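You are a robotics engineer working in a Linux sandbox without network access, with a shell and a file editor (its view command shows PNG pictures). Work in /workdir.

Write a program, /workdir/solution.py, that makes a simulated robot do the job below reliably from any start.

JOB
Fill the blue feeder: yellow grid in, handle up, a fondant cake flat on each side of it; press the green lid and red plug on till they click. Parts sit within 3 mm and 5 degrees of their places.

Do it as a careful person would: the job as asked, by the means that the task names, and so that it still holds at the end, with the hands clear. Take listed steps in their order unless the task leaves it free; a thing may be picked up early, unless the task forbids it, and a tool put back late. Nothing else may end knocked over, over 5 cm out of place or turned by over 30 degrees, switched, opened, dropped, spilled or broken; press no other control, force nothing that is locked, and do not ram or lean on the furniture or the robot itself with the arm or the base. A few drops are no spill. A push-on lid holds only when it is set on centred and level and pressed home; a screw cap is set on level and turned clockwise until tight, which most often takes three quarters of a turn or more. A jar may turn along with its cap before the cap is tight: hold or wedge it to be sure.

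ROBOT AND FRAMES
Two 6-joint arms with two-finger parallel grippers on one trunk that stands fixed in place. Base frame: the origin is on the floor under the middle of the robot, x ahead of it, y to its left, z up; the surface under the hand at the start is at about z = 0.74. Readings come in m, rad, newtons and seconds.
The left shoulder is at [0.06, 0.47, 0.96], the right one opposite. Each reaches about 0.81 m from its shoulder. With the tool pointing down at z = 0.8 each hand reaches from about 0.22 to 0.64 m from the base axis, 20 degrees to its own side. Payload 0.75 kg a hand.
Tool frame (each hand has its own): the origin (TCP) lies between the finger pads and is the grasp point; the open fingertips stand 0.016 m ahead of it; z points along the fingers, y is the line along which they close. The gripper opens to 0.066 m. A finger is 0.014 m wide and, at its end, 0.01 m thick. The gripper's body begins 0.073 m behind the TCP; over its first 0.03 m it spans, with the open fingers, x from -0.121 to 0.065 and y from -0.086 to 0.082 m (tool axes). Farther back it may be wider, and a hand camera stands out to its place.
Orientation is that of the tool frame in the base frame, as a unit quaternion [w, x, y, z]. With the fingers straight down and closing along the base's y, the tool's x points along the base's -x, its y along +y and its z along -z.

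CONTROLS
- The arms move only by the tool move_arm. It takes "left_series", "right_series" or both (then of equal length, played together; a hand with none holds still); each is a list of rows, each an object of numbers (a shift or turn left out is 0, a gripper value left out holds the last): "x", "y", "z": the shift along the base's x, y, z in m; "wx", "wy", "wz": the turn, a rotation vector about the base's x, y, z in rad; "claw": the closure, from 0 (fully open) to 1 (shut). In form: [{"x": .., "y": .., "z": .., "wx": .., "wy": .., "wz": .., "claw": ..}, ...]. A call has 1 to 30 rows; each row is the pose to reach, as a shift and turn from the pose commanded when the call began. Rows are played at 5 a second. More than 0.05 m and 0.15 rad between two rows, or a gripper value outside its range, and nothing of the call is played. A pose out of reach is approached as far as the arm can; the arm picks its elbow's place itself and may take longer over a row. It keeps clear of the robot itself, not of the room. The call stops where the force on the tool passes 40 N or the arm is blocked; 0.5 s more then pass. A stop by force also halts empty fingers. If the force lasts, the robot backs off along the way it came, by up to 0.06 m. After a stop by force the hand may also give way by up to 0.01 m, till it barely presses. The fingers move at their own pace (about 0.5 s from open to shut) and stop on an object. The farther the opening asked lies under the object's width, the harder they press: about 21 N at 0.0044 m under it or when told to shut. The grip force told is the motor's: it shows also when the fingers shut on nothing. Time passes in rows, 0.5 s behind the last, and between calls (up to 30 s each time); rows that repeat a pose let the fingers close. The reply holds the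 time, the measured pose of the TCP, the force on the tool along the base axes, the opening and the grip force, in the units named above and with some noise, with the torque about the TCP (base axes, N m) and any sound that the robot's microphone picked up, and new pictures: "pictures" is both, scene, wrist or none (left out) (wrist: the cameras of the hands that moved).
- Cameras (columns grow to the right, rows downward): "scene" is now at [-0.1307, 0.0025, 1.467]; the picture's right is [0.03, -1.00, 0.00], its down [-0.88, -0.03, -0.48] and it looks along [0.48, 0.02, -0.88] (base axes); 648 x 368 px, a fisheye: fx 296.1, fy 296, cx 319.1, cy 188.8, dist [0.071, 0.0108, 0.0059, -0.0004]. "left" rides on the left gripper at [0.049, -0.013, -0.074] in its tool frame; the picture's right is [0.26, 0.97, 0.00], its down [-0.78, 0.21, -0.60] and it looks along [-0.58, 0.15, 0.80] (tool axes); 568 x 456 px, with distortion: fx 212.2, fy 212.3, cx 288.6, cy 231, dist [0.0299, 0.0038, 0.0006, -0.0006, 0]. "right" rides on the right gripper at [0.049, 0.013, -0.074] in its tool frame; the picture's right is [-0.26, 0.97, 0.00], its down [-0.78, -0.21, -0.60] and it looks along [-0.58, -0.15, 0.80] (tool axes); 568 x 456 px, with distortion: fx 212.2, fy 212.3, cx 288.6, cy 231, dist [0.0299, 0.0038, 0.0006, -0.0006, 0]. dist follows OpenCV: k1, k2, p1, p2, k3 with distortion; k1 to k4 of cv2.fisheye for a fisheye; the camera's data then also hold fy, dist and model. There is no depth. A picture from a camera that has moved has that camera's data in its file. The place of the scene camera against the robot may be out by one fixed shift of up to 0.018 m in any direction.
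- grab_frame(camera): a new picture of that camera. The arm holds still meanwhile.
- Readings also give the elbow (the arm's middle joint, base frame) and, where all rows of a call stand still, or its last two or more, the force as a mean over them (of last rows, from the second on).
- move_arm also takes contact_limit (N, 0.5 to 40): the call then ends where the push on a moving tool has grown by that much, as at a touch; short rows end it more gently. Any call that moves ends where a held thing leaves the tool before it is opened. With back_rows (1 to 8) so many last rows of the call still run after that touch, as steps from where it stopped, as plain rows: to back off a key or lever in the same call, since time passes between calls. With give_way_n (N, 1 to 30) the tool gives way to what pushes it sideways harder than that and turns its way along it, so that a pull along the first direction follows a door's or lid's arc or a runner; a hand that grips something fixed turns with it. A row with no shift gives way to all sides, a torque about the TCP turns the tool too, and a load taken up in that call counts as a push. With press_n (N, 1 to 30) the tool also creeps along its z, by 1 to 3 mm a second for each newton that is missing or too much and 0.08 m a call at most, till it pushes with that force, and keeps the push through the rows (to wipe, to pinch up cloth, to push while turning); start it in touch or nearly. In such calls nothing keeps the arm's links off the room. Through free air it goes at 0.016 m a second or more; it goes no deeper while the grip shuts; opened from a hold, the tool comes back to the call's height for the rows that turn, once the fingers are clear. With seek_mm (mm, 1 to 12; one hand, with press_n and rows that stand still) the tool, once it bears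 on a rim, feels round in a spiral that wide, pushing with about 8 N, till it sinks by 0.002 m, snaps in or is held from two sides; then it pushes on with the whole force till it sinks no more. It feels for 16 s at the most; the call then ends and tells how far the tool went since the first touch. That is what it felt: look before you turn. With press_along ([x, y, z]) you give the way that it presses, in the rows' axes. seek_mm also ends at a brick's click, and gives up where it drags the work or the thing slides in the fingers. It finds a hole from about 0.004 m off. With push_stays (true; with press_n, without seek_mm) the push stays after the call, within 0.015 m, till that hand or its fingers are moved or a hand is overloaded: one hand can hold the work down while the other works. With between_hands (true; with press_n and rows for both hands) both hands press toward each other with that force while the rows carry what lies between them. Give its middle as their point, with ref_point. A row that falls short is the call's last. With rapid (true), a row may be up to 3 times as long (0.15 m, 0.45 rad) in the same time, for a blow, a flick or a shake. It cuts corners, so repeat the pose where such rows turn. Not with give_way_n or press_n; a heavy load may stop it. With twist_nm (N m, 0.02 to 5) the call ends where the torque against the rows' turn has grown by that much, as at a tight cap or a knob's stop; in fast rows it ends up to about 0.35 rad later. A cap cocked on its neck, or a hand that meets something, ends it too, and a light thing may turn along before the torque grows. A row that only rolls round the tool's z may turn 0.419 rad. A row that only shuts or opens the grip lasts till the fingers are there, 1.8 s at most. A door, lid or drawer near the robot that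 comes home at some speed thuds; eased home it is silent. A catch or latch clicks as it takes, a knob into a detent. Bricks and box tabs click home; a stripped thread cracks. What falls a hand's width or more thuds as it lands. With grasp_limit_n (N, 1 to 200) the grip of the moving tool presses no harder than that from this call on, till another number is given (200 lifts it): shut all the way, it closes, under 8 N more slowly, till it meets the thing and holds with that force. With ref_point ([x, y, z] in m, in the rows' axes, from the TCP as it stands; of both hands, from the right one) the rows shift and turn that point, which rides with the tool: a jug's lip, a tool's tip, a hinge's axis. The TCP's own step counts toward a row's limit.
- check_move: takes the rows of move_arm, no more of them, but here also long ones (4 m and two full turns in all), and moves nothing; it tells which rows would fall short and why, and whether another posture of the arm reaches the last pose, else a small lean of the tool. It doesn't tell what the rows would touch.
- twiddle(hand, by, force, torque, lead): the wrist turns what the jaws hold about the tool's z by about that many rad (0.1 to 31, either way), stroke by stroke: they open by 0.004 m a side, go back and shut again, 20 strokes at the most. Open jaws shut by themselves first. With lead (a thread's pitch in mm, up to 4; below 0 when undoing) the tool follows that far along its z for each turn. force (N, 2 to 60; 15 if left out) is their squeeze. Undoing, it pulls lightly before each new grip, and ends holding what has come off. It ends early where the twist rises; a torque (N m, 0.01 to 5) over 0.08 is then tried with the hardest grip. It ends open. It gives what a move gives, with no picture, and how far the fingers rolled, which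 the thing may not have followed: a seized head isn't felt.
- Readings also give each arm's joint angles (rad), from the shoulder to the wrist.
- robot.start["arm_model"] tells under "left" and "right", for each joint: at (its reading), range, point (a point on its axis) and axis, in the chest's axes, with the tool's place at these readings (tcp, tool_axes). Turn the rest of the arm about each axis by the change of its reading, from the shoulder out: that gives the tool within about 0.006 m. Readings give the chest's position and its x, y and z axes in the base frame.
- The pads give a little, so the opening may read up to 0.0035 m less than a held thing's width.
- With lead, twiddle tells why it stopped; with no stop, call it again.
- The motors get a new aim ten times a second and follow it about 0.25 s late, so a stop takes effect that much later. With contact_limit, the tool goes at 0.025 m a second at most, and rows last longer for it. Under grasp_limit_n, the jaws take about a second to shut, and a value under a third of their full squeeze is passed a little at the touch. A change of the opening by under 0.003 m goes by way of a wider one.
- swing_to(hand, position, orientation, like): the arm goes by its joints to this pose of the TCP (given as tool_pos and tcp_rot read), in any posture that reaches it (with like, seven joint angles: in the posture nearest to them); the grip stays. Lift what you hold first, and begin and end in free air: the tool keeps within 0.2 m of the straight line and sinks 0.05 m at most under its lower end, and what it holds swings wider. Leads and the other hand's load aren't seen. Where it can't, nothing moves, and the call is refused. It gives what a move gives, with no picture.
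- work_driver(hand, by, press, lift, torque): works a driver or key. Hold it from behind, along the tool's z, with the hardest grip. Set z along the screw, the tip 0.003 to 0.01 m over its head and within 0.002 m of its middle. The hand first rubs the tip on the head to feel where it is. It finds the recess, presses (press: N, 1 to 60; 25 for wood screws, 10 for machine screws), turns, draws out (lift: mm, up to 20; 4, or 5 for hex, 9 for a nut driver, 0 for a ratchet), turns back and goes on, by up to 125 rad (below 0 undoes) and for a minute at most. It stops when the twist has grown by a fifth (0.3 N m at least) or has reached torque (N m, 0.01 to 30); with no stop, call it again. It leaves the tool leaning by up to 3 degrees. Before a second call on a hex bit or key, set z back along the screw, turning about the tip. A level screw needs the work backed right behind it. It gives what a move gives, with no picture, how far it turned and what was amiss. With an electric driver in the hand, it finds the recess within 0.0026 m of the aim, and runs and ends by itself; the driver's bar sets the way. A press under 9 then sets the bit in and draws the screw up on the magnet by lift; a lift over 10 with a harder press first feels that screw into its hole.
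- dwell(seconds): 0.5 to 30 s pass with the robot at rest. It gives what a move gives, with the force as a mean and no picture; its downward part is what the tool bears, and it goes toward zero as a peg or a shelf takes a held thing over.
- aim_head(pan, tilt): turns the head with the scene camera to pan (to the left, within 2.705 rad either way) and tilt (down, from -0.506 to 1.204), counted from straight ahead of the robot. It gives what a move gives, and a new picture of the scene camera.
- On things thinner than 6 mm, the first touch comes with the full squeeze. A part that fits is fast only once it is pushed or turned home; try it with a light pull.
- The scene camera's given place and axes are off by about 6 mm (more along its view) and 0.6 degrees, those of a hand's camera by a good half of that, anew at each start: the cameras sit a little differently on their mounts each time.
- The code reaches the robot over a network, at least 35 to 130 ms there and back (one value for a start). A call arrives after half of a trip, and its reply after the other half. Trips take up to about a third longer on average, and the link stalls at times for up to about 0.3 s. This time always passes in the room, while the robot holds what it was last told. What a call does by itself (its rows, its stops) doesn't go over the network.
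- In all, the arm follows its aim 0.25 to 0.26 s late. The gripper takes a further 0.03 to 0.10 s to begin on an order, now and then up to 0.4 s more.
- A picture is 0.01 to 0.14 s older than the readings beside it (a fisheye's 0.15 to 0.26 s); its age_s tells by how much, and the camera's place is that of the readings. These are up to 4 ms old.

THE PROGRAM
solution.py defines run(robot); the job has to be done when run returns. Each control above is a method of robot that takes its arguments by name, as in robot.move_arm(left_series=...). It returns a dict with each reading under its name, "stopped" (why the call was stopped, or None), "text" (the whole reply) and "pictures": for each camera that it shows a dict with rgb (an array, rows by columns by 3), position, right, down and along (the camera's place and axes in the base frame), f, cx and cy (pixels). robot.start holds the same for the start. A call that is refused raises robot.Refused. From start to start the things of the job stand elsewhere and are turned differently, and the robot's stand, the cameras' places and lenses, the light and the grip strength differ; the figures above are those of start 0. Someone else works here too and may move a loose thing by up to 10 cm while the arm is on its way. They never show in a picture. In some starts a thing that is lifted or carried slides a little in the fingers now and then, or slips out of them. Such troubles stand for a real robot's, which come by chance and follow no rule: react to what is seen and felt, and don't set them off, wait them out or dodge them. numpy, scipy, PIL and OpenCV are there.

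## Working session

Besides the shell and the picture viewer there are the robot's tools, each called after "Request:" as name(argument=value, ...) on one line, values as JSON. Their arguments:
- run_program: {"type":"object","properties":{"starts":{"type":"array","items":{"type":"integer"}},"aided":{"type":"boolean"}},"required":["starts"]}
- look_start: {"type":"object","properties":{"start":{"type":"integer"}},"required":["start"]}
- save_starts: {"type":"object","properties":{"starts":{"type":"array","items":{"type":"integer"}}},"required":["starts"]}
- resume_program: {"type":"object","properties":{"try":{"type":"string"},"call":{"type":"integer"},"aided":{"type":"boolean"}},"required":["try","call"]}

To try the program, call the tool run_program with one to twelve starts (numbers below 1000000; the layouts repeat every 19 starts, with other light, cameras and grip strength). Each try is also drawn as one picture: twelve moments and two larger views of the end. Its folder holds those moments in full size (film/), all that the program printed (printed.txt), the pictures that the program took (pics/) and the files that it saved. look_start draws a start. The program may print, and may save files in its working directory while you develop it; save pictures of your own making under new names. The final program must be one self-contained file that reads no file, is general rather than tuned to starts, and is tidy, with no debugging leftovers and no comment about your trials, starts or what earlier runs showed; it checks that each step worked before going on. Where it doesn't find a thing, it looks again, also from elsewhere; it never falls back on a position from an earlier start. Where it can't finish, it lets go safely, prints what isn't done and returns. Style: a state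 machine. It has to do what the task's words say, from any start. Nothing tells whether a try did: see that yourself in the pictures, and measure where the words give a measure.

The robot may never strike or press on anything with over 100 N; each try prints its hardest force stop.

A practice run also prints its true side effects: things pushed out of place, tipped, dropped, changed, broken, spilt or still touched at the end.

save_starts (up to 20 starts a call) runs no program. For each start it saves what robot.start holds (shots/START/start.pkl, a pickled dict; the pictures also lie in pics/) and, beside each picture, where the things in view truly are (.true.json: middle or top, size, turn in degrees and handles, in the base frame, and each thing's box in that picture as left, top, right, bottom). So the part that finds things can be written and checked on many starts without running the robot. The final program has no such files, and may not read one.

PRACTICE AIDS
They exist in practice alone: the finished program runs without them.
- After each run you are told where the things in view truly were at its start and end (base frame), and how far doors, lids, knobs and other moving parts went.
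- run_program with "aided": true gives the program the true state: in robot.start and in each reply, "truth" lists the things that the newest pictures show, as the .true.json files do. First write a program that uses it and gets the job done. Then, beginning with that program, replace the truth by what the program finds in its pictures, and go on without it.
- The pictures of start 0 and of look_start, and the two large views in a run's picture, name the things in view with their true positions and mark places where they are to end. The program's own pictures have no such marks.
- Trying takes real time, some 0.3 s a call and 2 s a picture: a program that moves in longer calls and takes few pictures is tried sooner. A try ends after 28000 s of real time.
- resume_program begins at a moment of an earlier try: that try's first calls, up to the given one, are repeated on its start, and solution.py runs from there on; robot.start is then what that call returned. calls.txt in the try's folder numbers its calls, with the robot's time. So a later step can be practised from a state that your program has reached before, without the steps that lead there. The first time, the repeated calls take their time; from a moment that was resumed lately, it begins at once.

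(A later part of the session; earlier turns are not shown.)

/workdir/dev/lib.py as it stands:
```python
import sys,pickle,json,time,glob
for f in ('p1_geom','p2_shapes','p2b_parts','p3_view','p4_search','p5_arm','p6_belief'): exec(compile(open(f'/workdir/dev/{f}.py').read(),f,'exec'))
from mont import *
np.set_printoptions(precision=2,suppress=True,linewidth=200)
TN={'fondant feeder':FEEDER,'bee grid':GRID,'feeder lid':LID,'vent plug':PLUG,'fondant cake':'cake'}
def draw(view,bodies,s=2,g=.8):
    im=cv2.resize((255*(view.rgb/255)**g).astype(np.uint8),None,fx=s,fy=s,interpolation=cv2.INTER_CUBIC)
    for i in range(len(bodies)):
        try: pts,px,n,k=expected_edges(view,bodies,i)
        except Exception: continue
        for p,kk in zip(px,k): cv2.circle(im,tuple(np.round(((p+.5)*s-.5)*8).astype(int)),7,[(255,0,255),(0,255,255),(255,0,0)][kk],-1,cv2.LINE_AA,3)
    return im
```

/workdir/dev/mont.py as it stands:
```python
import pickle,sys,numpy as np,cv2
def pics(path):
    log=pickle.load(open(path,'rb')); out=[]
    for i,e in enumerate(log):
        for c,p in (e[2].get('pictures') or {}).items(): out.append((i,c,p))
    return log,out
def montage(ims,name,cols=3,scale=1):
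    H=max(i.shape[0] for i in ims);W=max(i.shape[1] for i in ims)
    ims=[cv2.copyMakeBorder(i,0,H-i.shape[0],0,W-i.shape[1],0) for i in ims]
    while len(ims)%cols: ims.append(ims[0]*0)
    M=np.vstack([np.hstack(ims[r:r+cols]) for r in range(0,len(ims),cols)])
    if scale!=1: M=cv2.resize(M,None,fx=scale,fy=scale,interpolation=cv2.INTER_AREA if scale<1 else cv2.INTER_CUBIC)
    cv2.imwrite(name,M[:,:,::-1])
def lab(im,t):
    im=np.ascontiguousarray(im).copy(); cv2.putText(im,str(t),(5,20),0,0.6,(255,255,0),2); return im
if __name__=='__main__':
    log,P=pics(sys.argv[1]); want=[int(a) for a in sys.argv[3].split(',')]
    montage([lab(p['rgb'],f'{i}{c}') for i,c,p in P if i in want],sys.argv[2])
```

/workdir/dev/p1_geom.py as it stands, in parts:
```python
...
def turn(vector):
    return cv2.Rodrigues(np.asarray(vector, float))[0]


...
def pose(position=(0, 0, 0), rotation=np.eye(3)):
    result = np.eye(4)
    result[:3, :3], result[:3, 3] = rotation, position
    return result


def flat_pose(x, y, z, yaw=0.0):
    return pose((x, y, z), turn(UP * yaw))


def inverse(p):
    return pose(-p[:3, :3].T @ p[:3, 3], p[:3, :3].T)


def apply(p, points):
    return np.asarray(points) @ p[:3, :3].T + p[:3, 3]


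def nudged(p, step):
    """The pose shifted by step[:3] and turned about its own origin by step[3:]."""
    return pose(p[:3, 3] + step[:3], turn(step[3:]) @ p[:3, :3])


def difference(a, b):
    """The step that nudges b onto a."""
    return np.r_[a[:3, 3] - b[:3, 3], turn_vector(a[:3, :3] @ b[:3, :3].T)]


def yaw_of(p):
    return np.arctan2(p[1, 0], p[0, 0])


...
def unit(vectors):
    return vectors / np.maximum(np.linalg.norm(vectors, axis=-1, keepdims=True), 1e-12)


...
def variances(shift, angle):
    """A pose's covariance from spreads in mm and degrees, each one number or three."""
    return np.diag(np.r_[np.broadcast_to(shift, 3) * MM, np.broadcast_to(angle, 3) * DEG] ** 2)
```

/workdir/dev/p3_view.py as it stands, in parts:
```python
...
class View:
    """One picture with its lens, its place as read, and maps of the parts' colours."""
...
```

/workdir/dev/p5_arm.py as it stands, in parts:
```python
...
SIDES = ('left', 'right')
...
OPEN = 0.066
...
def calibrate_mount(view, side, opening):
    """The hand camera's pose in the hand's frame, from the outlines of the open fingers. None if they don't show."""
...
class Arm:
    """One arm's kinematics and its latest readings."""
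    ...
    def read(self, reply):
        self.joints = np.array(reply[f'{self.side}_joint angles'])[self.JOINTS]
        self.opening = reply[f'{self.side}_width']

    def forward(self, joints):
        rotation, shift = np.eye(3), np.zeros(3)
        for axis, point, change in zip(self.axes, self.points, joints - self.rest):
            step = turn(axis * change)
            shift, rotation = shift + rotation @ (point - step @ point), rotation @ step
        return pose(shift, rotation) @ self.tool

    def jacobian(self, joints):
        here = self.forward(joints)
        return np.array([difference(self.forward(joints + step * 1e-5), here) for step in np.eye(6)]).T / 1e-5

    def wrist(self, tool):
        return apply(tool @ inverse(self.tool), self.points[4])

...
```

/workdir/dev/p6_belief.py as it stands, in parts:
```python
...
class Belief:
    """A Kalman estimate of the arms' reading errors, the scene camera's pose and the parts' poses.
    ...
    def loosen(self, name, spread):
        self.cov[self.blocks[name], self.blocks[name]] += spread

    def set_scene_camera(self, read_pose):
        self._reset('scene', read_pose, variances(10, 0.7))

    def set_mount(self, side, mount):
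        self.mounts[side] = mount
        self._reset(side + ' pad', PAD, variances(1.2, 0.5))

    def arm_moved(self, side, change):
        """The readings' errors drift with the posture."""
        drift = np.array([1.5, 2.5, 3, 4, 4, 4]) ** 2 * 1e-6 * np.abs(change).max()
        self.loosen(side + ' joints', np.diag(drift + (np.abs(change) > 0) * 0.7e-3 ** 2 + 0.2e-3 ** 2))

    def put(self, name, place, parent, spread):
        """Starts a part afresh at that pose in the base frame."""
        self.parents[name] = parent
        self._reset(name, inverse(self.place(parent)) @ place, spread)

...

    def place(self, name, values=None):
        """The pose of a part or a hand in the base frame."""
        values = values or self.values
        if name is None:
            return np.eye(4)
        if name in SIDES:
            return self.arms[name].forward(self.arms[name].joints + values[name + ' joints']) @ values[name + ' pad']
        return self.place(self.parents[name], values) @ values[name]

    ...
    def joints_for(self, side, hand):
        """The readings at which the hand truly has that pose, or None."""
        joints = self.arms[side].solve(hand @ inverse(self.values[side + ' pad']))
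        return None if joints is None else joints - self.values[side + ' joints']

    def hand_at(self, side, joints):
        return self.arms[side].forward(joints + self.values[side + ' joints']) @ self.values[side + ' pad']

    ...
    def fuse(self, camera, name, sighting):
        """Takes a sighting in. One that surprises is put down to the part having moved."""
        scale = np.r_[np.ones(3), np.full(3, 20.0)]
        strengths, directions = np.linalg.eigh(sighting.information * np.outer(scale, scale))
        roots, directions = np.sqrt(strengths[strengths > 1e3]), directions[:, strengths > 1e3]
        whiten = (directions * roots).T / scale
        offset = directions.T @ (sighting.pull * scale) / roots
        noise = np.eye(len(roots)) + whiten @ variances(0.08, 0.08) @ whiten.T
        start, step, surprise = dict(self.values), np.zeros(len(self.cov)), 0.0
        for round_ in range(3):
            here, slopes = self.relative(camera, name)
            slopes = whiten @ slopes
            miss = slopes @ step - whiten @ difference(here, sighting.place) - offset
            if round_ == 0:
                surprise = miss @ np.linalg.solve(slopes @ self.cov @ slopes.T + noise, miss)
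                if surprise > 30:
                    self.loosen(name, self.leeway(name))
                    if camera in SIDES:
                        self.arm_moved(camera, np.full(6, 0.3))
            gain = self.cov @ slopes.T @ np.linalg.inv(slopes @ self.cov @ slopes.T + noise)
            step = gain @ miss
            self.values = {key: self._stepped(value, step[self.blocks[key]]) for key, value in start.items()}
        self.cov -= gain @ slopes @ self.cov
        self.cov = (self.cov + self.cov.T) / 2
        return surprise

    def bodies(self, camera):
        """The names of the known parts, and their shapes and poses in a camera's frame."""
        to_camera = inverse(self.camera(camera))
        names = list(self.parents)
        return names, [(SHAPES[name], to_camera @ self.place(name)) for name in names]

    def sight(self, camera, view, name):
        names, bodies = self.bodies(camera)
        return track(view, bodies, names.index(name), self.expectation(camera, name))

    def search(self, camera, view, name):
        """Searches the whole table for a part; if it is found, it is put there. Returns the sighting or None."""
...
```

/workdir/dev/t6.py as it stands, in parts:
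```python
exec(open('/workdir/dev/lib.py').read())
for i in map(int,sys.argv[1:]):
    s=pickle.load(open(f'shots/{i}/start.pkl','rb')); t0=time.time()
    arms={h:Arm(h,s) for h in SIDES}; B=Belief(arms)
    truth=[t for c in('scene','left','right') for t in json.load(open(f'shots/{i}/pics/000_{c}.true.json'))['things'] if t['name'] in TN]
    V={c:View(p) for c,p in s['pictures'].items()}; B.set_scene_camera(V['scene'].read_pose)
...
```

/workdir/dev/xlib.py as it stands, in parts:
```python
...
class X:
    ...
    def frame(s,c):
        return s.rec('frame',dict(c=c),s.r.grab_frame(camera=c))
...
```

```bash
cd /workdir; grep -n "" runs/004_start0/printed.txt | sed -n 14,80p | cut -c1-170
```

```text
14:14 right cmd [ 0.36 -0.22  0.93] err [-1.2 -1.8  0.8] [0.65 1.12 0.13] F [4.6, 3.3, -0.3] w 0.0659 None
15:15 left cmd [0.47 0.06 0.9 ] err [-1.3  3.9 -4.9] [-0.18  0.96 -0.17] F [-9.9, 7.4, -0.2] w 0.0657 None
16:16 left cmd [0.47 0.06 0.86] err [ 1.   1.2 -1. ] [-0.51  0.74 -0.37] F [2.1, -0.2, 4.0] w 0.0657 None
17:17 left cmd [0.47 0.06 0.86] err [ 0.8  1.3 -1.4] [-0.35  0.74 -0.37] F [-0.2, -0.1, 3.5] w 0.0657 None
18:18 left cmd [0.47 0.06 0.86] err [ 0.6  1.2 -1.8] [-0.43  0.82 -0.39] F [0.7, 0.1, 3.1] w 0.0657 None
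19:19 left cmd [0.47 0.06 0.86] err [ 0.5  1.3 -2.1] [-0.43  0.82 -0.39] F [0.6, -0.2, 4.1] w 0.0657 None
20:20 left cmd [0.472 0.06  0.86 ] err [-1.6  1.6 -3.4] [-0.33  0.92 -0.33] F [-8.3, 5.2, 1.4] w 0.0657 None
21:21 left cmd [0.474 0.06  0.86 ] err [-3.3  1.  -4.5] [-0.33  1.07 -0.37] F [-10.7, 6.1, 0.1] w 0.0657 None
22:22 left cmd [0.476 0.06  0.86 ] err [-2.6  1.1 -4.3] [-0.43  1.02 -0.27] F [-9.5, 6.8, 1.4] w 0.0657 None
23:23 left cmd [0.479 0.06  0.86 ] err [-3.   2.7 -4.4] [-0.41  1.19 -0.24] F [-10.9, 7.0, 1.4] w 0.0657 None
24:24 left cmd [0.482 0.06  0.86 ] err [-3.   2.3 -4.2] [-0.33  1.07 -0.37] F [-10.6, 7.0, 1.1] w 0.0657 None
25:25 left cmd [0.479 0.06  0.86 ] err [-0.8  2.9 -6. ] [-0.33  1.27 -0.26] F [5.3, -3.1, 1.7] w 0.0657 None
26:26 left cmd [0.476 0.06  0.86 ] err [ -0.4   3.7 -10. ] [ 0.08  1.53 -0.24] F [8.1, -5.5, -0.1] w 0.0657 None
27:27 left cmd [0.473 0.06  0.86 ] err [ -0.7   4.5 -14.4] [ 0.26  1.86 -0.25] F [9.6, -7.2, -1.3] w 0.0657 None
28:28 left cmd [0.47 0.06 0.86] err [ -1.5   4.5 -18. ] [ 0.59  2.2  -0.25] F [12.9, -8.5, -4.2] w 0.0657 None
29:29 left cmd [0.467 0.06  0.86 ] err [ -2.    3.9 -17.9] [ 0.75  2.16 -0.41] F [11.4, -8.9, -4.1] w 0.0657 None
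30:30 left cmd [0.464 0.06  0.86 ] err [ -2.1   3.4 -17.3] [ 0.75  2.   -0.37] F [12.5, -8.9, -4.4] w 0.0657 None
31:31 left cmd [0.461 0.06  0.86 ] err [ -2.5   3.3 -16.7] [ 0.83  1.92 -0.35] F [11.5, -7.9, -3.0] w 0.0657 None
32:32 left cmd [0.458 0.06  0.86 ] err [ -2.4   4.3 -17.4] [ 0.93  2.02 -0.29] F [11.4, -8.9, -3.2] w 0.0657 None
33:33 left cmd [0.461 0.06  0.86 ] err [ -5.2   3.9 -16.3] [ 0.85  1.94 -0.27] F [-2.2, 0.8, -3.4] w 0.0657 None
34:34 left cmd [0.464 0.06  0.86 ] err [ -5.1   2.5 -12.1] [ 0.49  1.59 -0.34] F [-4.6, 3.1, -1.8] w 0.0657 None
35:35 left cmd [0.467 0.06  0.86 ] err [-3.7  2.5 -7.2] [ 0.08  1.17 -0.31] F [-8.6, 6.1, 0.5] w 0.0657 None
36:36 left cmd [0.47 0.06 0.86] err [-3.9  1.9 -3.8] [-0.1   1.   -0.35] F [-9.8, 7.4, 1.6] w 0.0657 None
37:37 left cmd [0.473 0.06  0.86 ] err [-4.2  2.1 -3.6] [-0.1   1.   -0.35] F [-10.0, 6.0, 1.6] w 0.0657 None
38:38 left cmd [0.47 0.06 0.86] err [-1.1  2.1 -3.6] [-0.1   1.   -0.35] F [-0.6, -0.1, 2.9] w 0.0657 None
39:39 left cmd [0.47  0.062 0.86 ] err [-1.7  0.6 -4.7] [ 0.    1.05 -0.45] F [4.5, -2.9, 1.8] w 0.0657 None
40:40 left cmd [0.47  0.064 0.86 ] err [-1.9  0.2 -6.4] [ 0.24  1.13 -0.47] F [5.0, -4.1, 1.0] w 0.0657 None
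41:41 left cmd [0.47  0.066 0.86 ] err [-1.9  1.  -8.7] [ 0.26  1.31 -0.43] F [6.6, -5.6, 0.6] w 0.0657 None
42:42 left cmd [0.47  0.069 0.86 ] err [ -3.1   1.1 -12.5] [ 0.49  1.7  -0.54] F [8.7, -6.1, -1.7] w 0.0657 None
43:43 left cmd [0.47  0.072 0.86 ] err [ -2.1   1.4 -14.1] [ 0.59  1.8  -0.48] F [8.9, -5.4, -2.5] w 0.0657 None
44:44 left cmd [0.47  0.069 0.86 ] err [ -2.4   3.9 -13.9] [ 0.59  1.84 -0.33] F [-0.2, 1.1, -1.6] w 0.0657 None
45:45 left cmd [0.47  0.066 0.86 ] err [ -1.3   3.9 -10.6] [ 0.26  1.55 -0.16] F [-3.4, 2.5, -1.6] w 0.0657 None
46:46 left cmd [0.47  0.063 0.86 ] err [-0.7  3.2 -6.8] [ 0.08  1.22 -0.16] F [-8.9, 6.2, -0.2] w 0.0657 None
47:47 left cmd [0.47 0.06 0.86] err [-2.6  3.6 -6.6] [ 0.08  1.17 -0.31] F [-7.5, 6.1, 0.3] w 0.0657 None
48:48 left cmd [0.47  0.057 0.86 ] err [-1.7  3.5 -4.2] [-0.16  0.94 -0.25] F [-10.5, 6.3, 0.1] w 0.0657 None
49:49 left cmd [0.47  0.054 0.86 ] err [-1.   3.9 -3.8] [-0.1   0.88 -0.15] F [-10.1, 7.3, 1.1] w 0.0657 None
50:50 left cmd [0.47  0.051 0.86 ] err [-1.6  3.8 -4.8] [-0.1   0.88 -0.15] F [-9.8, 7.7, 0.7] w 0.0657 None
51:51 left cmd [0.47  0.048 0.86 ] err [-1.7  3.6 -5.3] [-0.08  1.02 -0.27] F [-10.9, 8.4, 0.6] w 0.0657 None
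52:52 left cmd [0.47  0.051 0.86 ] err [-1.7  0.6 -5.4] [-0.16  0.94 -0.25] F [0.1, -1.1, -0.1] w 0.0657 None
53:53 left cmd [0.47  0.054 0.86 ] err [-1.7  0.9 -8.6] [ 0.18  1.23 -0.41] F [6.0, -4.9, 0.7] w 0.0657 None
54:54 left cmd [0.47  0.057 0.86 ] err [ -1.8   1.3 -11.2] [ 0.41  1.47 -0.48] F [7.8, -5.8, -1.1] w 0.0657 None
55:55 left cmd [0.47 0.06 0.86] err [ -3.8   2.2 -15.9] [ 0.67  1.88 -0.5 ] F [10.1, -7.9, -3.1] w 0.0657 None
56:56 left cmd [0.47  0.063 0.86 ] err [ -3.9   2.8 -17.6] [ 0.85  2.06 -0.47] F [12.5, -8.7, -3.8] w 0.0657 None
57:57 left cmd [0.47 0.06 0.86] err [ -3.8   5.7 -17.3] [ 0.85  2.06 -0.47] F [3.2, -2.0, -2.2] w 0.0657 None
58:58 left cmd [0.47  0.06  0.864] err [ -3.9   5.8 -21. ] [ 0.85  2.3  -0.2 ] F [1.5, -0.7, -6.3] w 0.0657 None
59:59 left cmd [0.47  0.06  0.868] err [ -4.2   6.  -21.6] [ 0.93  2.37 -0.22] F [1.0, -0.2, -5.7] w 0.0657 None
60:60 left cmd [0.47  0.06  0.872] err [ -3.8   5.4 -21.7] [ 0.83  2.32 -0.12] F [1.0, -0.9, -5.6] w 0.0657 None
61:61 left cmd [0.47  0.06  0.878] err [ -3.8   5.6 -22.3] [ 1.    2.45 -0.24] F [1.7, -1.5, -5.9] w 0.0657 None
62:62 left cmd [0.47  0.06  0.884] err [ -3.4   5.5 -22.5] [ 0.98  2.32 -0.12] F [1.1, -1.3, -5.6] w 0.0657 None
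63:63 left cmd [0.47  0.06  0.878] err [ -2.7   5.1 -15.9] [ 0.85  2.1  -0.31] F [3.2, -1.3, -2.2] w 0.0657 None
64:64 left cmd [0.47  0.06  0.872] err [-0.9  3.1 -8.8] [ 0.41  1.39 -0.12] F [7.1, -4.4, 0.3] w 0.0657 None
65:65 left cmd [0.47  0.06  0.866] err [-0.1  2.3 -3. ] [ 0.    0.98 -0.1 ] F [4.7, -2.4, 1.9] w 0.0657 None
66:66 left cmd [0.47 0.06 0.86] err [0.4 2.  0.9] [-0.25  0.68 -0.27] F [1.6, -0.2, 4.4] w 0.0657 None
67:67 left cmd [0.47  0.06  0.854] err [0.  2.2 0.9] [-0.18  0.61 -0.25] F [1.5, -0.9, 4.4] w 0.0657 None
68:68 left cmd [0.47  0.06  0.848] err [0.2 1.9 0.7] [-0.33  0.56 -0.4 ] F [1.4, -1.5, 3.1] w 0.0657 None
69:69 left cmd [0.47  0.06  0.842] err [0.  2.  0.2] [-0.33  0.56 -0.4 ] F [1.5, -0.9, 3.8] w 0.0657 None
70:70 left cmd [0.47  0.06  0.836] err [0.2 1.9 0.4] [-0.33  0.61 -0.25] F [2.0, -0.5, 4.1] w 0.0657 None
71:71 left cmd [0.47  0.06  0.842] err [-0.9  2.4 -5.9] [-0.1   1.04 -0.19] F [-1.0, 1.7, 0.8] w 0.0657 None
72:72 left cmd [0.47  0.06  0.848] err [ -3.    3.9 -12.7] [ 0.41  1.66 -0.36] F [-2.9, 1.6, -2.2] w 0.0657 None
73:73 left cmd [0.47  0.06  0.854] err [ -4.3   4.9 -18.9] [ 0.75  2.24 -0.1 ] F [-1.6, 0.6, -5.5] w 0.0657 None
74:74 left cmd [0.47 0.06 0.86] err [ -4.2   5.  -21.7] [ 0.98  2.32 -0.12] F [0.8, -0.8, -6.5] w 0.0657 None
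75:75 left cmd [0.47  0.06  0.866] err [ -4.1   4.8 -22.5] [ 1.    2.45 -0.24] F [0.8, -1.0, -6.6] w 0.0657 None
76:76 left cmd [0.47 0.06 0.86] err [ -3.2   4.4 -15.9] [ 0.75  2.   -0.37] F [6.8, -4.8, -2.2] w 0.0657 None
77:77 left cmd [0.4706 0.0593 0.8664] err [ -3.6   5.3 -21.9] [0.91 2.57 0.05] F [2.4, -2.5, -5.8] w 0.0657 None
78:78 left cmd [0.4747 0.0565 0.8473] err [-4.4  2.7 -4.3] [-0.13  1.21 -0.27] F [-9.1, 7.5, 0.8] w 0.0657 None
79:79 left cmd [0.4689 0.0538 0.8527] err [ -2.2   4.4 -17.8] [ 0.7   2.09 -0.17] F [12.1, -9.4, -3.6] w 0.0657 None
80:80 left cmd [0.4694 0.0668 0.8533] err [ -2.2   2.2 -17.8] [0.45 1.9  0.21] F [10.4, -9.0, -4.9] w 0.0657 None
```

```bash
cd /workdir; cat > dev/p7_plan.py <<'E'

# ------------------------------------------------------------------ planning

Step = collections.namedtuple('Step', 'part host seats round grip_height grip_width entry')
STEPS = (
    Step(GRID, FEEDER, [flat_pose(0, 0, 3 * MM)], False, 32 * MM, 4 * MM, 51 * MM),
    *(Step(cake, FEEDER, [flat_pose(0, side * 31.5 * MM, 5.7 * MM) for side in (-1, 1)], False, 34 * MM, 42 * MM, 48.3 * MM)
      for cake in CAKES),
    Step(LID, FEEDER, [flat_pose(0, 0, 46 * MM)], False, 21 * MM, 37 * MM, 8 * MM),
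    Step(PLUG, LID, [flat_pose(0, 0, 20 * MM)], True, 18 * MM, 30 * MM, 8 * MM),
)
Plan = collections.namedtuple('Plan', 'cost side grip seat')
PLATFORM_EDGE, PLATFORM_TOP = 0.185, 0.835
BACK_OF_BENCH, BACK_HEIGHT = 0.68, 1.0
CLUTTER_HEIGHT = 0.022


def hand_rotation(heading, tilt):
    """Fingers down, leaning by tilt toward the heading, with the camera behind them."""
    return turn(UP * heading) @ turn([0, -tilt, 0]) @ np.diag([-1.0, 1.0, -1.0])


def raised(place, height):
    return pose(place[:3, 3] + UP * height, place[:3, :3])


def hand_balls(opening):
    """Balls (x, y, z, radius) that enclose a hand from a little behind its fingertips, in its frame."""
    half = opening / MM / 2
    chains = [((0, side * (half + 7), -20, 10), (0, side * (half + 14), -65, 18), 3) for side in (-1, 1)] + [
        ((-4, -68, -102, 20), (-4, 68, -102, 20), 5), ((42, 0, -100, 21), (-55, 0, -120, 25), 2),
        ((-98, 0, -115, 30), (-4, 0, -140, 42), 2), ((-4, 0, -175, 40), (-4, 0, -210, 40), 2)]
    return np.vstack([np.linspace(*chain) for chain in chains]) * MM


def moved_balls(place, balls):
    return np.c_[apply(place, balls[:, :3]), balls[:, 3]]


def gap_between(balls, others):
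    return (np.linalg.norm(balls[:, None, :3] - others[:, :3], axis=2) - balls[:, 3:] - others[:, 3]).min()


class Planner:
    """Chooses grips, viewpoints and paths from what is believed of the scene."""

    def __init__(self, belief):
        self.belief, self.arms = belief, belief.arms

    def strain(self, side, joints):
        """How awkward a posture is; infinite if the arm can't work in it."""
        if joints is None:
            return np.inf
        arm = self.arms[side]
        stretch = np.linalg.norm(arm.wrist(arm.forward(joints)) - arm.shoulder)
        margin = min((joints - arm.limits[:, 0]).min(), (arm.limits[:, 1] - joints).min())
        if stretch > 0.598 or joints[4] < 0.22 or margin < 0.05:
            return np.inf
        excess = np.array([(stretch - 0.55) / 0.02, (0.6 - joints[4]) / 0.15, (0.3 - margin) / 0.1])
        return (np.maximum(excess, 0) ** 2).sum() + 0.3 * joints[3] ** 2

    def balls(self, side, joints, opening=OPEN):
        """Balls round a hand, its forearm and what it holds."""
        arm, hand = self.arms[side], self.belief.hand_at(side, joints)
        forearm = np.linspace(arm.wrist(arm.forward(joints)), arm.elbow(joints), 6)[1:]
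        groups = [moved_balls(hand, hand_balls(opening)), np.c_[forearm, np.full(5, 0.042)]]
        for name in self.belief.held_by(side):
            shape = SHAPES[name]
            base = [(x * shape.half_length, y * shape.half_width, 0, 0) for x in (-1, 0, 1) for y in (-1, 0, 1)]
            groups.append(moved_balls(hand @ self.belief.values[name], np.array(base)))
        return np.vstack(groups)

    def obstacles(self, without=()):
        """The parts that no hand holds, as (base frame to box frame, half sizes)."""
        return [(inverse(self.belief.place(name) @ pose(UP * SHAPES[name].height / 2)),
                 np.array([SHAPES[name].half_length, SHAPES[name].half_width, SHAPES[name].height / 2]))
                for name, parent in self.belief.parents.items() if parent not in SIDES and name not in without]

    @staticmethod
    def gap(balls, obstacles, floor=TABLE):
        """The least distance from the balls to the obstacles, the table and the robot's own platform."""
        centres = balls[:, :3]
        gaps = [centres[:, 2] - floor, np.maximum(centres[:, 0] - PLATFORM_EDGE, centres[:, 2] - PLATFORM_TOP)]
        for to_box, half in obstacles:
            beyond = np.abs(apply(to_box, centres)) - half
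            gaps.append(np.linalg.norm(np.maximum(beyond, 0), axis=1) + np.minimum(beyond.max(1), 0))
        return (np.min(gaps, axis=0) - balls[:, 3]).min()

    @staticmethod
    def overhang(balls):
        """How far the balls reach to the back of the bench, where tall things may stand."""
        return max(0.0, np.minimum(balls[:, 0] - BACK_OF_BENCH, BACK_HEIGHT - balls[:, 2]).max() + 0.03)

    def effort(self, side, hand, opening, obstacles, rise):
        """The cost of working with the hand at that pose and of coming down to it from above."""
        cost = max(self.strain(side, self.belief.joints_for(side, raised(hand, up))) for up in (0, rise))
        if np.isfinite(cost):
            balls = moved_balls(hand, hand_balls(opening))
            gap = self.gap(balls[[1, 2, *range(4, len(balls))]], obstacles)
            cost += (max(0, 0.02 - gap) / 0.005) ** 2 + (self.overhang(balls) / 0.02) ** 2 if gap > 0 else np.inf
        return cost

    def best_seat(self, step, side, grip, seats, obstacles):
        """Of the seats, in any of their equivalent turns, the easiest with this grip, and its cost."""
        turns = [flat_pose(0, 0, 0, yaw * DEG) for yaw in range(0, 360, 20 if step.round else 180)]
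        host = self.belief.place(step.host)
        options = [(self.effort(side, host @ seat @ turned @ grip, step.grip_width, obstacles, step.entry + 0.03),
                    seat @ turned) for seat in seats for turned in turns]
        return min(options, key=lambda option: option[0])

    def plan(self, step, seats):
        """The easiest way to take a part to one of the seats with one grip, or None."""
        part, obstacles = self.belief.place(step.part), self.obstacles([step.part])
        headings = range(0, 360, 15 if step.part in (LID, PLUG) else 180)
        best = Plan(np.inf, None, None, None)
        for tilt, side in itertools.product((0, 10, -10, 15, 20, 25, 30, 35, 40, 45), SIDES):
            grips = [pose(UP * step.grip_height, hand_rotation(heading * DEG, tilt * DEG)) for heading in headings]
            picks = [(tilt / 14) ** 2 + self.effort(side, part @ grip, step.grip_width + 0.016, obstacles, 0.06)
                     for grip in grips]
            for index in np.argsort(picks)[:1 if step.round else None]:
                if picks[index] < best.cost:
                    cost, seat = self.best_seat(step, side, grips[index], seats, obstacles)
                    if picks[index] + cost < best.cost:
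                        best = Plan(picks[index] + cost, side, grips[index], seat)
        return best if best.side else None

    def viewpoint(self, side, target, others):
        """Joints from which that hand's camera sees round the target, clear of the other arm's balls; or None."""
        centre, obstacles, options = target[:3, 3], self.obstacles(), []
        rim = apply(target, [(x, y, 0) for x in (-0.058, 0, 0.058) for y in (-0.066, 0, 0.066)])
        for distance, elevation, heading in itertools.product((0.22, 0.26, 0.3, 0.35), (32, 42, 52), range(0, 360, 15)):
            elevation, heading = elevation * DEG, heading * DEG
            eye = centre - distance * turn(UP * heading) @ [np.cos(elevation), 0, -np.sin(elevation)]
            rotation = hand_rotation(heading, 76 * DEG - elevation)
            joints = self.belief.joints_for(side, pose(eye - rotation @ self.belief.mounts[side][:3, 3], rotation))
            cost = 0.3 * self.strain(side, joints)
            if np.isfinite(cost):
                balls = self.balls(side, joints)
                room = min(gap_between(balls, others), self.gap(balls, obstacles, TABLE + CLUTTER_HEIGHT))
                if room > 0.035 and not self.overhang(balls):
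                    lines = np.linspace(eye, rim, 20)[:-2, :, None]
                    hidden = (np.linalg.norm(lines - others[:, :3], axis=3) < others[:, 3]).any((0, 2)).mean()
                    cost += (distance / 0.12) ** 2 + 8 * hidden + (max(0, 0.06 - room) / 0.015) ** 2
                    cost += np.cos(2 * (heading - yaw_of(target))) ** 2 + abs(elevation / DEG - 42) / 15
                    options.append((cost + (np.abs(joints - self.arms[side].joints).max() > 0.15), joints))
        return min(options, key=lambda option: option[0])[1] if options else None

    def route(self, side, goal):
        """A path in joints to the goal, lifted at the shoulder wherever it would come near something."""
        start, obstacles = self.arms[side].joints, self.obstacles()
        path = np.linspace(start, goal, 2 + int(np.abs(goal - start).max() / 0.05))
        shoulder, lifts = np.eye(6)[1], np.zeros(len(path))
        for index, joints in enumerate(path):
            while lifts[index] < 0.7 and self.gap(self.balls(side, joints - shoulder * lifts[index]), obstacles,
                                                  TABLE + CLUTTER_HEIGHT) < 0.022:
                lifts[index] += 0.015
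        apart = np.abs(np.subtract.outer(np.arange(len(path)), np.arange(len(path))))
        lifts = np.maximum((lifts - 0.02 * np.maximum(apart - 1, 0)).max(1), 0)
        return [*(path - np.outer(lifts, shoulder)), goal]
E
python3 - <<'E'
s=open('/workdir/dev/p5_arm.py').read()
s=s.replace('''    def jacobian(self, joints):
        here = self.forward(joints)
        return np.array([difference(self.forward(joints + step * 1e-5), here) for step in np.eye(6)]).T / 1e-5
''','''    def elbow(self, joints):
        waist, lift = self.axes[:2] * (joints - self.rest)[:2, None]
        return self.shoulder + turn(waist) @ turn(lift) @ (self.points[2] - self.shoulder)
''')
open('/workdir/dev/p5_arm.py','w').write(s)
s=open('/workdir/dev/p6_belief.py').read()
s=s.replace('''    def place(self, name, values=None):''','''    def held_by(self, side):
        return [name for name, parent in self.parents.items() if parent == side]

    def place(self, name, values=None):''')
open('/workdir/dev/p6_belief.py','w').write(s)
s=open('/workdir/dev/lib.py').read()
s=s.replace("'p6_belief')","'p6_belief','p7_plan')")
open('/workdir/dev/lib.py','w').write(s)
E
cat > dev/t7.py <<'E'
exec(open('/workdir/dev/lib.py').read())
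def setup(i):
    s=pickle.load(open(f'shots/{i}/start.pkl','rb'))
    arms={h:Arm(h,s) for h in SIDES}; B=Belief(arms)
    T={(t['name'],tuple(t['centre'])):t for c in('scene','left','right') for t in json.load(open(f'shots/{i}/pics/000_{c}.true.json'))['things'] if t['name'] in TN}
    cakes=list(CAKES)
    for t in T.values():
        n=TN[t['name']]; n=cakes.pop(0) if n=='cake' else n
        B.put(n,flat_pose(*t['centre'][:2],TABLE,t['yaw']*DEG),None,variances(1,1))
    return B,Planner(B)
if __name__=='__main__':
  for i in map(int,sys.argv[1:]):
    B,P=setup(i); out=f'{i}: '; t0=time.time(); taken=[]
    for st in STEPS:
        seats=[s for s in st.seats if not any(np.allclose(s[:3,3],t) for t in taken)]
        p=P.plan(st,seats)
        if p is None: out+=f'| {st.part[:4]} NONE '; B.put(st.part,B.place(st.host)@seats[0],st.host,variances(1,1)); taken.append(seats[0][:3,3]); continue
        taken.append(p.seat[:3,3])
        hand=B.place(st.host)@p.seat@p.grip
        others=np.vstack([P.balls(p.side,B.joints_for(p.side,raised(hand,u))) for u in (0,st.entry+.03)])
        o=SIDES[p.side=='left']; tg=raised(B.place(st.host)@p.seat,st.entry)
        q=P.viewpoint(o,tg,others)
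        if q is None: v='NOVIEW'
        else:
            d=(B.hand_at(o,q)@B.mounts[o])[:3,3]-tg[:3,3]; v=f'v{np.linalg.norm(d):.2f}/{np.arcsin(unit(d)[2])/DEG:.0f}/{np.arctan2(d[1],d[0])/DEG:.0f}'
        out+=f'| {st.part[:4]} {p.side[0]} c{p.cost:.0f} t{np.arcsin(p.grip[2,0])/DEG:.0f} {v} '
        B.put(st.part,B.place(st.host)@p.seat,st.host,variances(1,1))
    print(out,'%.1fs'%(time.time()-t0))
E
python3 dev/t7.py $(seq 0 18)
```

```text
0: | grid l c4 t0 v0.26/32/-150 | firs l c1 t0 v0.26/32/-150 | seco l c1 t0 v0.26/32/-150 | lid r c2 t-15 v0.26/32/105 | plug r c2 t-15 v0.26/32/105  4.1s
1: | grid l c7 t10 v0.22/32/-135 | firs l c2 t10 v0.22/32/-75 | seco l c8 t-20 v0.30/42/-135 | lid r c7 t-35 v0.26/42/120 | plug r c7 t-35 v0.22/32/120  3.5s
2: | grid l c20 t-30 v0.26/32/-90 | firs l c7 t-20 v0.30/42/-135 | seco l c26 t-35 v0.26/32/-90 | lid r c5 t-25 v0.26/42/120 | plug r c5 t-30 v0.26/42/120  2.9s
3: | grid l c19 t-30 v0.26/32/-45 | firs l c10 t-25 v0.30/42/-45 | seco l c20 t-35 v0.26/32/-90 | lid r c0 t0 v0.26/32/150 | plug r c0 t0 v0.26/32/105  4.0s
4: | grid l c6 t10 v0.22/32/-60 | firs l c2 t-10 v0.26/32/-150 | seco l c5 t-15 v0.26/42/-150 | lid r c1 t-15 v0.26/32/105 | plug r c1 t-15 v0.26/32/105  4.0s
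5: | grid l c13 t-20 v0.26/32/-150 | firs l c5 t10 v0.26/42/-135 | seco l c19 t-30 v0.26/42/-150 | lid r c4 t-25 v0.26/32/105 | plug r c3 t-25 v0.26/32/75  2.8s
6: | grid l c4 t0 v0.26/32/-75 | firs l c1 t0 v0.26/32/-75 | seco l c1 t0 v0.26/32/-75 | lid l c4 t-25 v0.26/42/-135 | plug r c5 t-30 v0.26/32/75  3.3s
7: | grid l c4 t0 v0.26/32/-150 | firs l c1 t0 v0.26/32/-150 | seco l c2 t0 v0.26/32/-150 | lid l c4 t-25 v0.26/42/-120 | plug r c7 t-35 v0.26/32/60  3.5s
8: | grid l c13 t-20 v0.26/32/-150 | firs l c17 t-15 v0.30/42/-135 | seco l c25 t-30 v0.26/32/-150 | lid r c11 t-40 v0.22/32/105 | plug r c10 t-35 v0.26/42/90  2.8s
9: | grid l c7 t10 v0.22/32/-120 | firs l c2 t10 v0.26/42/-120 | seco l c8 t-15 v0.26/32/-150 | lid l c9 t-35 v0.26/42/-120 | plug r c6 t-30 v0.26/42/105  3.0s
10: | grid l c4 t0 v0.26/32/-150 | firs l c1 t0 v0.26/32/-45 | seco l c2 t0 v0.30/32/-60 | lid r c1 t10 v0.22/32/60 | plug r c1 t-10 v0.26/32/-180  4.8s
11: | grid l c5 t0 v0.26/32/-105 | firs l c1 t0 v0.26/32/-150 | seco l c2 t10 v0.26/42/-120 | lid l c4 t-25 v0.26/42/-120 | plug r c4 t-25 v0.26/32/90  3.7s
12: | grid l c4 t0 v0.30/32/-60 | firs l c1 t0 v0.26/32/-45 | seco l c1 t0 v0.30/32/-60 | lid r c1 t10 v0.22/32/60 | plug r c1 t10 v0.22/32/75  4.4s
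13: | grid l c4 t0 v0.26/32/-60 | firs l c1 t0 v0.26/32/-60 | seco l c1 t0 v0.26/32/-60 | lid r c1 t10 v0.22/32/60 | plug r c1 t-15 v0.26/32/90  3.8s
14: | grid l c5 t0 v0.26/32/-150 | firs l c1 t0 v0.26/32/-150 | seco l c3 t10 v0.26/42/-135 | lid r c4 t-25 v0.26/32/60 | plug r c4 t-25 v0.26/42/105  3.0s
15: | grid r c16 t-25 v0.26/32/150 | firs l c10 t-20 v0.26/42/-45 | seco NONE | lid r c0 t0 v0.26/32/135 | plug r c0 t0 v0.26/32/165  2.3s
16: | grid l c5 t10 v0.22/32/-105 | firs l c2 t-10 v0.30/42/-105 | seco l c3 t10 v0.22/32/-105 | lid r c10 t-30 v0.26/32/90 | plug r c7 t-35 v0.22/32/105  3.5s
17: | grid l c7 t10 v0.22/32/-45 | firs l c3 t10 v0.22/32/-45 | seco l c6 t-20 v0.26/42/-150 | lid r c0 t0 v0.26/32/150 | plug r c2 t-15 v0.26/32/105  2.7s
18: | grid l c17 t-25 v0.30/42/-135 | firs l c6 t-20 v0.30/42/-135 | seco l c23 t-35 v0.26/42/-150 | lid r c13 t-40 v0.22/32/120 | plug r c9 t-35 v0.26/42/90  3.4s
```

```bash
cd /workdir; cat > dev/p8_rig.py <<'E'

# ------------------------------------------------------------------ moving and looking

class Trouble(Exception):
    """Something that makes the present try at a step pointless."""


def other(side):
    return SIDES[side == 'left']


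class Rig:
    """Moves the arms by their joints, making up for friction, and keeps the belief up to date."""

    ROW = np.array([0.025, 0.09])  # the longest shift and turn of a row

    def __init__(self, robot):
        self.robot = robot
        self.arms = {side: Arm(side, robot.start) for side in SIDES}
        self.belief = Belief(self.arms)
        self.planner = Planner(self.belief)
        self.whites, self.views, self.calibrated = {}, {}, set()
        self.clicks = 0
        self._take(robot.start)
        self.belief.set_scene_camera(self.views['scene'].read_pose)
        self.calibrate()

    def _take(self, reply):
        for side, arm in self.arms.items():
            before = arm.joints
            arm.read(reply)
            self.belief.arm_moved(side, arm.joints - before)
        self.views = {camera: View(picture, self.whites.get(camera))
                      for camera, picture in (reply.get('pictures') or {}).items()}
        self.whites.update({camera: view.white for camera, view in self.views.items()})
        self.clicks += 'click' in reply['text'].lower()
        return reply

    def calibrate(self):
        """Finds where the hand cameras sit, if that isn't known yet and the newest pictures show it."""
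        for side in set(SIDES) & set(self.views) - self.calibrated:
            mount = calibrate_mount(self.views[side], side, self.arms[side].opening)
            if mount is not None:
                self.belief.set_mount(side, mount)
                self.calibrated.add(side)

    def aim_head(self, pan, tilt):
        self._take(self.robot.aim_head(pan=pan, tilt=tilt))
        self.belief.set_scene_camera(self.views['scene'].read_pose)

    # -- moving

    def follow(self, side, path, pace=1.0, **options):
        """Takes the arm through these readings of its joints. Returns why it stopped short, or None."""
        arm = self.arms[side]
        joints, play, aims = arm.joints, arm.play, []
        for goal in path:
            change = goal - joints
            lead = np.where(np.abs(change) > 1e-3, np.sign(change) * PLAY, play)
            step = difference(arm.forward(goal + lead), arm.forward(joints + play))
            count = np.ceil(max(*np.linalg.norm(step.reshape(2, 3), axis=1) / self.ROW / pace,
                                np.abs(change).max() / 0.12, 1))
            aims += list(np.linspace(joints + play, goal + lead, int(count) + 1)[1:])
            joints, play = goal, lead
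        last = aims[-2] if len(aims) > 1 else arm.joints + arm.play
        aims = aims[:-1] + [0.25 * last + 0.75 * aims[-1], aims[-1], aims[-1]]
        origin = arm.forward(arm.joints + arm.play)
        for first in range(0, len(aims), 28):
            tools = [arm.forward(aim) for aim in aims[first:first + 28]]
            rows = [dict(zip(('x', 'y', 'z', 'wx', 'wy', 'wz'), map(float, difference(tool, origin)))) for tool in tools]
            stopped = self._take(self.robot.move_arm(**{side + '_series': rows}, **options))['stopped']
            origin = tools[-1]
            if stopped:
                arm.play = np.zeros(6)
                trace('STOPPED', stopped)  #dev
                return stopped
        arm.play = play
        return None

    def joints_for(self, side, hand):
        joints = self.belief.joints_for(side, hand)
        if joints is None:
            raise Trouble('a pose is out of reach')
        return joints

    def glide(self, side, hand, pace=0.5, **options):
        """Takes the hand to a pose along a straight line."""
        start = self.belief.place(side)
        step = difference(hand, start)
        parts = np.linspace(0, 1, 2 + int(np.linalg.norm(step[:3]) / 0.02))[1:]
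        return self.follow(side, [self.joints_for(side, nudged(start, step * part)) for part in parts], pace, **options)

    def rise(self, side, height):
        return self.glide(side, raised(self.belief.place(side), height))

    def settle(self, side, hand):
        """Comes to a pose from just above, each joint turning the way it would on the way down."""
        goal = self.joints_for(side, hand)
        descent = goal - self.joints_for(side, raised(hand, 9 * MM))
        ways = np.where(np.abs(descent) > 1e-3, np.sign(descent), np.where(self.arms[side].play < 0, -1, 1))
        above = goal - ways * np.maximum(np.abs(descent), 3e-3)
        above = np.where((self.arms[side].joints - above) * ways < 0, self.arms[side].joints, above)
        return self.follow(side, [above, goal], 0.5)

    def travel(self, side, goal):
        """Goes round the parts to a posture; the other hand makes way if it must."""
        path = self.planner.route(side, goal)
        partner = self.planner.balls(other(side), self.arms[other(side)].joints)
        if min(gap_between(self.planner.balls(side, joints), partner) for joints in path[1:]) < 0.025:
            self.park(other(side))
        return self.follow(side, path)

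    def park(self, side):
        sign = 1 if side == 'left' else -1
        goal = self.joints_for(side, pose((0.36, 0.55 * sign, 0.98), hand_rotation(-sign * 30 * DEG, 0)))
        return self.follow(side, self.planner.route(side, goal))

    def set_opening(self, side, opening):
        row = {'claw': float(np.clip(1 - opening / OPEN, 0, 1))}
        self._take(self.robot.move_arm(**{side + '_series': [row]}))

    def press(self, side, force, seconds, **options):
        """Pushes straight down with that force."""
        reply = self.robot.move_arm(**{side + '_series': [{'z': 0.0}] * int(seconds * 5)},
                                    press_n=force, press_along=[0, 0, -1], **options)
        trace('PRESS', reply['text'])  #dev
        self._take(reply)

    # -- looking

    def snap(self, cameras):
        """Takes new pictures with these cameras, the arms at rest."""
        hands = [camera for camera in cameras if camera in SIDES]
        which = 'wrist' if 'scene' not in cameras else 'both' if hands else 'scene'
        self._take(self.robot.move_arm(**{side + '_series': [{'z': 0.0}] for side in hands or SIDES[:1]}, pictures=which))
        self.belief.loosen('scene', variances(0.1, 0.01))

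    def look(self, cameras, *names):
        """Brings the parts up to date from new pictures. Returns for each the cameras that saw it."""
        self.snap(cameras)
        seen = {name: set() for name in names}
        for camera, name in itertools.product(cameras, names):
            sighting = self.belief.sight(camera, self.views[camera], name) if name in self.belief.parents else None
            surprise = -1  #dev
            if sighting and sighting.support > 0.5 and sighting.edges > 25:
                self.belief.fuse(camera, name, sighting)
                surprise = self.belief.surprise  #dev
                seen[name].add(camera)
            note(camera, name, sighting, surprise)  #dev
        overlay(self, cameras, names)  #dev
        return seen
E
cat > dev/p9_job.py <<'E'

# ------------------------------------------------------------------ the job

class Job:
    """The state machine. Each state is a method that returns the next state, or None at the end."""

    def __init__(self, robot):
        self.rig = Rig(robot)
        self.belief, self.planner = self.rig.belief, self.rig.planner
        self.todo = list(STEPS)
        self.seats = {}
        self.step = self.plan = None

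    def run(self):
        state = self.survey
        while state:
            trace('==', state.__name__, self.step.part if self.step else '')  #dev
            checkpoint(self, state)  #dev
            state = state()

    # -- helpers

    @property
    def side(self):
        return self.plan.side

    def free_seats(self, step):
        return [seat for seat in step.seats
                if not any(np.allclose(seat[:3, 3], taken[:3, 3]) for taken in self.seats.values())]

    def grip_pose(self, height=0.0):
        return raised(self.belief.place(self.step.part) @ self.plan.grip, height)

    def seat_pose(self, height=0.0):
        """The pose of the hand at which the held part is that far above its seat."""
        seat = self.belief.place(self.step.host) @ self.plan.seat
        return raised(seat, height) @ inverse(self.belief.values[self.step.part])

    def offset(self, step, seat):
        """The shift and turn of a part from its seat, in its host's axes."""
        offset = difference(inverse(self.belief.place(step.host)) @ self.belief.place(step.part), seat)
        offset[5] *= not step.round
        return offset

    # -- states

    def survey(self):
        for side in SIDES:
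            self.rig.park(side)
        self.rig.aim_head(0.05, 0.95)
        for name in SHAPES:
            if not self.belief.search('scene', self.rig.views['scene'], name):
                trace('missing', name)  #dev
        return self.choose

    def choose(self):
        if not self.todo:
            return self.finish
        if [step.part for step in self.todo[:2]] == list(CAKES):
            pairs = [[(self.planner.plan(step, [seat]), step) for step, seat in zip(self.todo, order)]
                     for order in itertools.permutations(self.todo[0].seats)]
            pair = min(pairs, key=lambda pair: sum(plan.cost if plan else 1e3 for plan, _ in pair))
            self.plan, self.step = min(pair, key=lambda entry: entry[0].cost if entry[0] else 1e3)
        else:
            self.step = self.todo[0]
            self.plan = self.planner.plan(self.step, self.free_seats(self.step))
        trace('plan', self.step.part, self.side, round(self.plan.cost, 1), 'tilt', round(-np.arcsin(self.plan.grip[2, 0]) / DEG))  #dev
        return self.approach

    def approach(self):
        rig, side, part = self.rig, self.side, self.step.part
        rig.set_opening(side, self.step.grip_width + 0.018)
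        rig.travel(side, rig.joints_for(side, self.grip_pose(0.06)))
        rig.look([side, 'scene'], part, self.step.host)
        rig.glide(side, self.grip_pose(0.025))
        rig.look([side], part)
        rig.settle(side, self.grip_pose(0.018))
        rig.glide(side, self.grip_pose(), 0.3)
        rig.look([side], part)
        trace('grip error', show(difference(self.belief.place(side), self.grip_pose())))  #dev
        if np.linalg.norm(difference(self.belief.place(side), self.grip_pose())[:3]) > 1.5 * MM:
            rig.settle(side, self.grip_pose())
            trace('grip error', show(difference(self.belief.place(side), self.grip_pose())))  #dev
        return self.grasp

    def grasp(self):
        rig, side, part = self.rig, self.side, self.step.part
        rig.set_opening(side, 0)
        trace('width', rig.arms[side].opening)  #dev
        self.belief.put(part, self.belief.place(part), side, variances(2, 3))
        rig.rise(side, 0.03)
        rig.look([side, 'scene'], part)
        trace('in hand', show(difference(self.belief.values[part], inverse(self.plan.grip))))  #dev
        return self.carry

    def carry(self):
        rig, side, step = self.rig, self.side, self.step
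        above = rig.joints_for(side, self.seat_pose(step.entry + 0.03))
        rig.travel(side, above)
        holder = np.vstack([self.planner.balls(side, joints, step.grip_width)
                            for joints in (above, rig.joints_for(side, self.seat_pose()))])
        target = raised(self.belief.place(step.host) @ self.plan.seat, step.entry)
        viewpoint = self.planner.viewpoint(other(side), target, holder)
        rig.follow(other(side), self.planner.route(other(side), viewpoint))
        self.belief.loosen(step.part, variances(0.5, 1))
        rig.look([side, other(side), 'scene'], step.part, step.host)
        trace('in hand', show(difference(self.belief.values[step.part], inverse(self.plan.grip))))  #dev
        return self.align

    def align(self):
        rig, side, step = self.rig, self.side, self.step
        height = step.entry + 5 * MM
        rig.glide(side, self.seat_pose(height + 2 * MM), 0.3)
        for _ in range(5):
            rig.look([side, other(side), 'scene'], step.part, step.host)
            offset = self.offset(step, raised(self.plan.seat, height))
            trace('offset', show(offset))  #dev
            if (np.abs(offset) < np.array([0.5 * MM, 0.5 * MM, 3 * MM, 1.5 * DEG, 1.5 * DEG, 0.4 * DEG])).all():
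                break
            rig.settle(side, self.seat_pose(height))
        return self.lower

    def lower(self):
        rig, side, step = self.rig, self.side, self.step
        if step.entry > 0.02:
            rig.glide(side, self.seat_pose(step.entry - 0.012), 0.2)
            rig.look([side, other(side), 'scene'], step.part, step.host)
            trace('offset', show(self.offset(step, self.plan.seat)))  #dev
        rig.glide(side, self.seat_pose(-1 * MM), 0.2)
        self.belief.loosen(step.host, variances((1, 1, 0), (0, 0, 1)))
        self.belief.loosen(step.part, variances(0.5, 1))
        rig.look([side, other(side), 'scene'], step.part, step.host)
        trace('offset', show(self.offset(step, self.plan.seat)), 'clicks', rig.clicks)  #dev
        return self.press if step.part in (LID, PLUG) else self.release

    def press(self):
        rig, side, step = self.rig, self.side, self.step
        clicks = rig.clicks
        for force in (8, 15, 25):
            rig.press(side, force, 4)
            self.belief.loosen(step.host, variances((1, 1, 0), (0, 0, 1)))
            self.belief.loosen(step.part, variances(2, 2))
            rig.look([side, other(side), 'scene'], step.part, step.host)
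            trace('offset', show(self.offset(step, self.plan.seat)), 'clicks', rig.clicks)  #dev
            if rig.clicks > clicks:
                break
        return self.release

    def release(self):
        rig, side, step = self.rig, self.side, self.step
        rig.set_opening(side, step.grip_width + (3 * MM if step.part in CAKES else 12 * MM))
        self.belief.put(step.part, self.belief.place(step.part), step.host, variances(2, 2))
        rig.rise(side, 0.07)
        self.belief.loosen(step.host, variances((1, 1, 0), (0, 0, 1)))
        rig.look([side, other(side), 'scene'], step.host, step.part)
        trace('FINAL offset', step.part, show(self.offset(step, self.plan.seat)), 'clicks', rig.clicks)  #dev
        self.seats[step.part] = self.plan.seat
        self.todo.remove(step)
        return self.choose

    def finish(self):
        for side in SIDES:
            self.rig.park(side)


def run(robot):
    Job(robot).run()
E
python3 - <<'E'
s=open('/workdir/dev/p6_belief.py').read()
s=s.replace("        return surprise\n","        self.surprise = surprise  #dev\n")
open('/workdir/dev/p6_belief.py','w').write(s)
E
cat > dev/hooks.py <<'E'

# ------------------------------------------------------------------ development hooks
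import pickle, traceback, os
LOG, LINES, NOTES = [], [], []
TN = {'fondant feeder': FEEDER, 'bee grid': GRID, 'feeder lid': LID, 'vent plug': PLUG, 'fondant cake': 'cake'}
def show(d): return '[' + ' '.join('%.1f' % v for v in np.r_[d[:3] / MM, d[3:] / DEG]) + ']'
def trace(*a):
    LINES.append(f'{len(LOG) - 1:3d} ' + ' '.join(map(str, a)))
def checkpoint(job, state): pass
def note(camera, name, s, surprise):
    NOTES.append(f'{camera[0]}:{name[:4]} ' + (f'{s.support:.2f}/{s.edges}/{surprise:.0f}' if s else '-'))
def overlay(rig, cameras, names):
    trace('   see', '  '.join(NOTES)); NOTES.clear()
    b = rig.belief
    LOG[-1][3].update(bodies={c: [(n, p) for n, (_, p) in zip(*b.bodies(c))] for c in cameras},
                      places={n: b.place(n) for n in [*b.parents, *SIDES]}, names=names,
                      belief=pickle.dumps((b.values, b.parents, b.mounts, b.cov)))
class Recorder:
    def __init__(s, robot):
        s._r, s.start, s.Refused = robot, robot.start, robot.Refused
        LOG.append(('start', {}, robot.start, {}))
    def __getattr__(s, name):
        def call(**kw):
            rep = getattr(s._r, name)(**kw)
            LOG.append((name, kw, rep, {}))
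            extra = [l for l in rep['text'].split('\n') if not l.startswith(('left', 'right', 'chest', 'head', 't:'))]
            if extra: trace('   TEXT', ' | '.join(extra)[:300])
            return rep
        return call
_run = run
def run(robot):
    try:
        _run(Recorder(robot))
    except Exception:
        trace(traceback.format_exc()); print(traceback.format_exc()[-600:])
    finally:
        open('trace.txt', 'w').write('\n'.join(LINES) + '\n')
        pickle.dump(LOG, open('log.pkl', 'wb'))
        print('; '.join(l.split('FINAL offset')[1] for l in LINES if 'FINAL' in l))
E
cat > dev/build.py <<'E'
import sys,re
parts=('p1_geom','p2_shapes','p2b_parts','p3_view','p4_search','p5_arm','p6_belief','p7_plan','p8_rig','p9_job')
src='\n'.join(open(f'/workdir/dev/{f}.py').read() for f in parts)
if 'final' in sys.argv: src=''.join(l for l in src.splitlines(True) if not l.rstrip().endswith('#dev'))
else: src+=open('/workdir/dev/hooks.py').read()
compile(src,'solution','exec')
open('/workdir/solution.py','w').write(src); print(len(src.splitlines()),'lines')
E
python3 dev/build.py
```

```text
1262 lines
```

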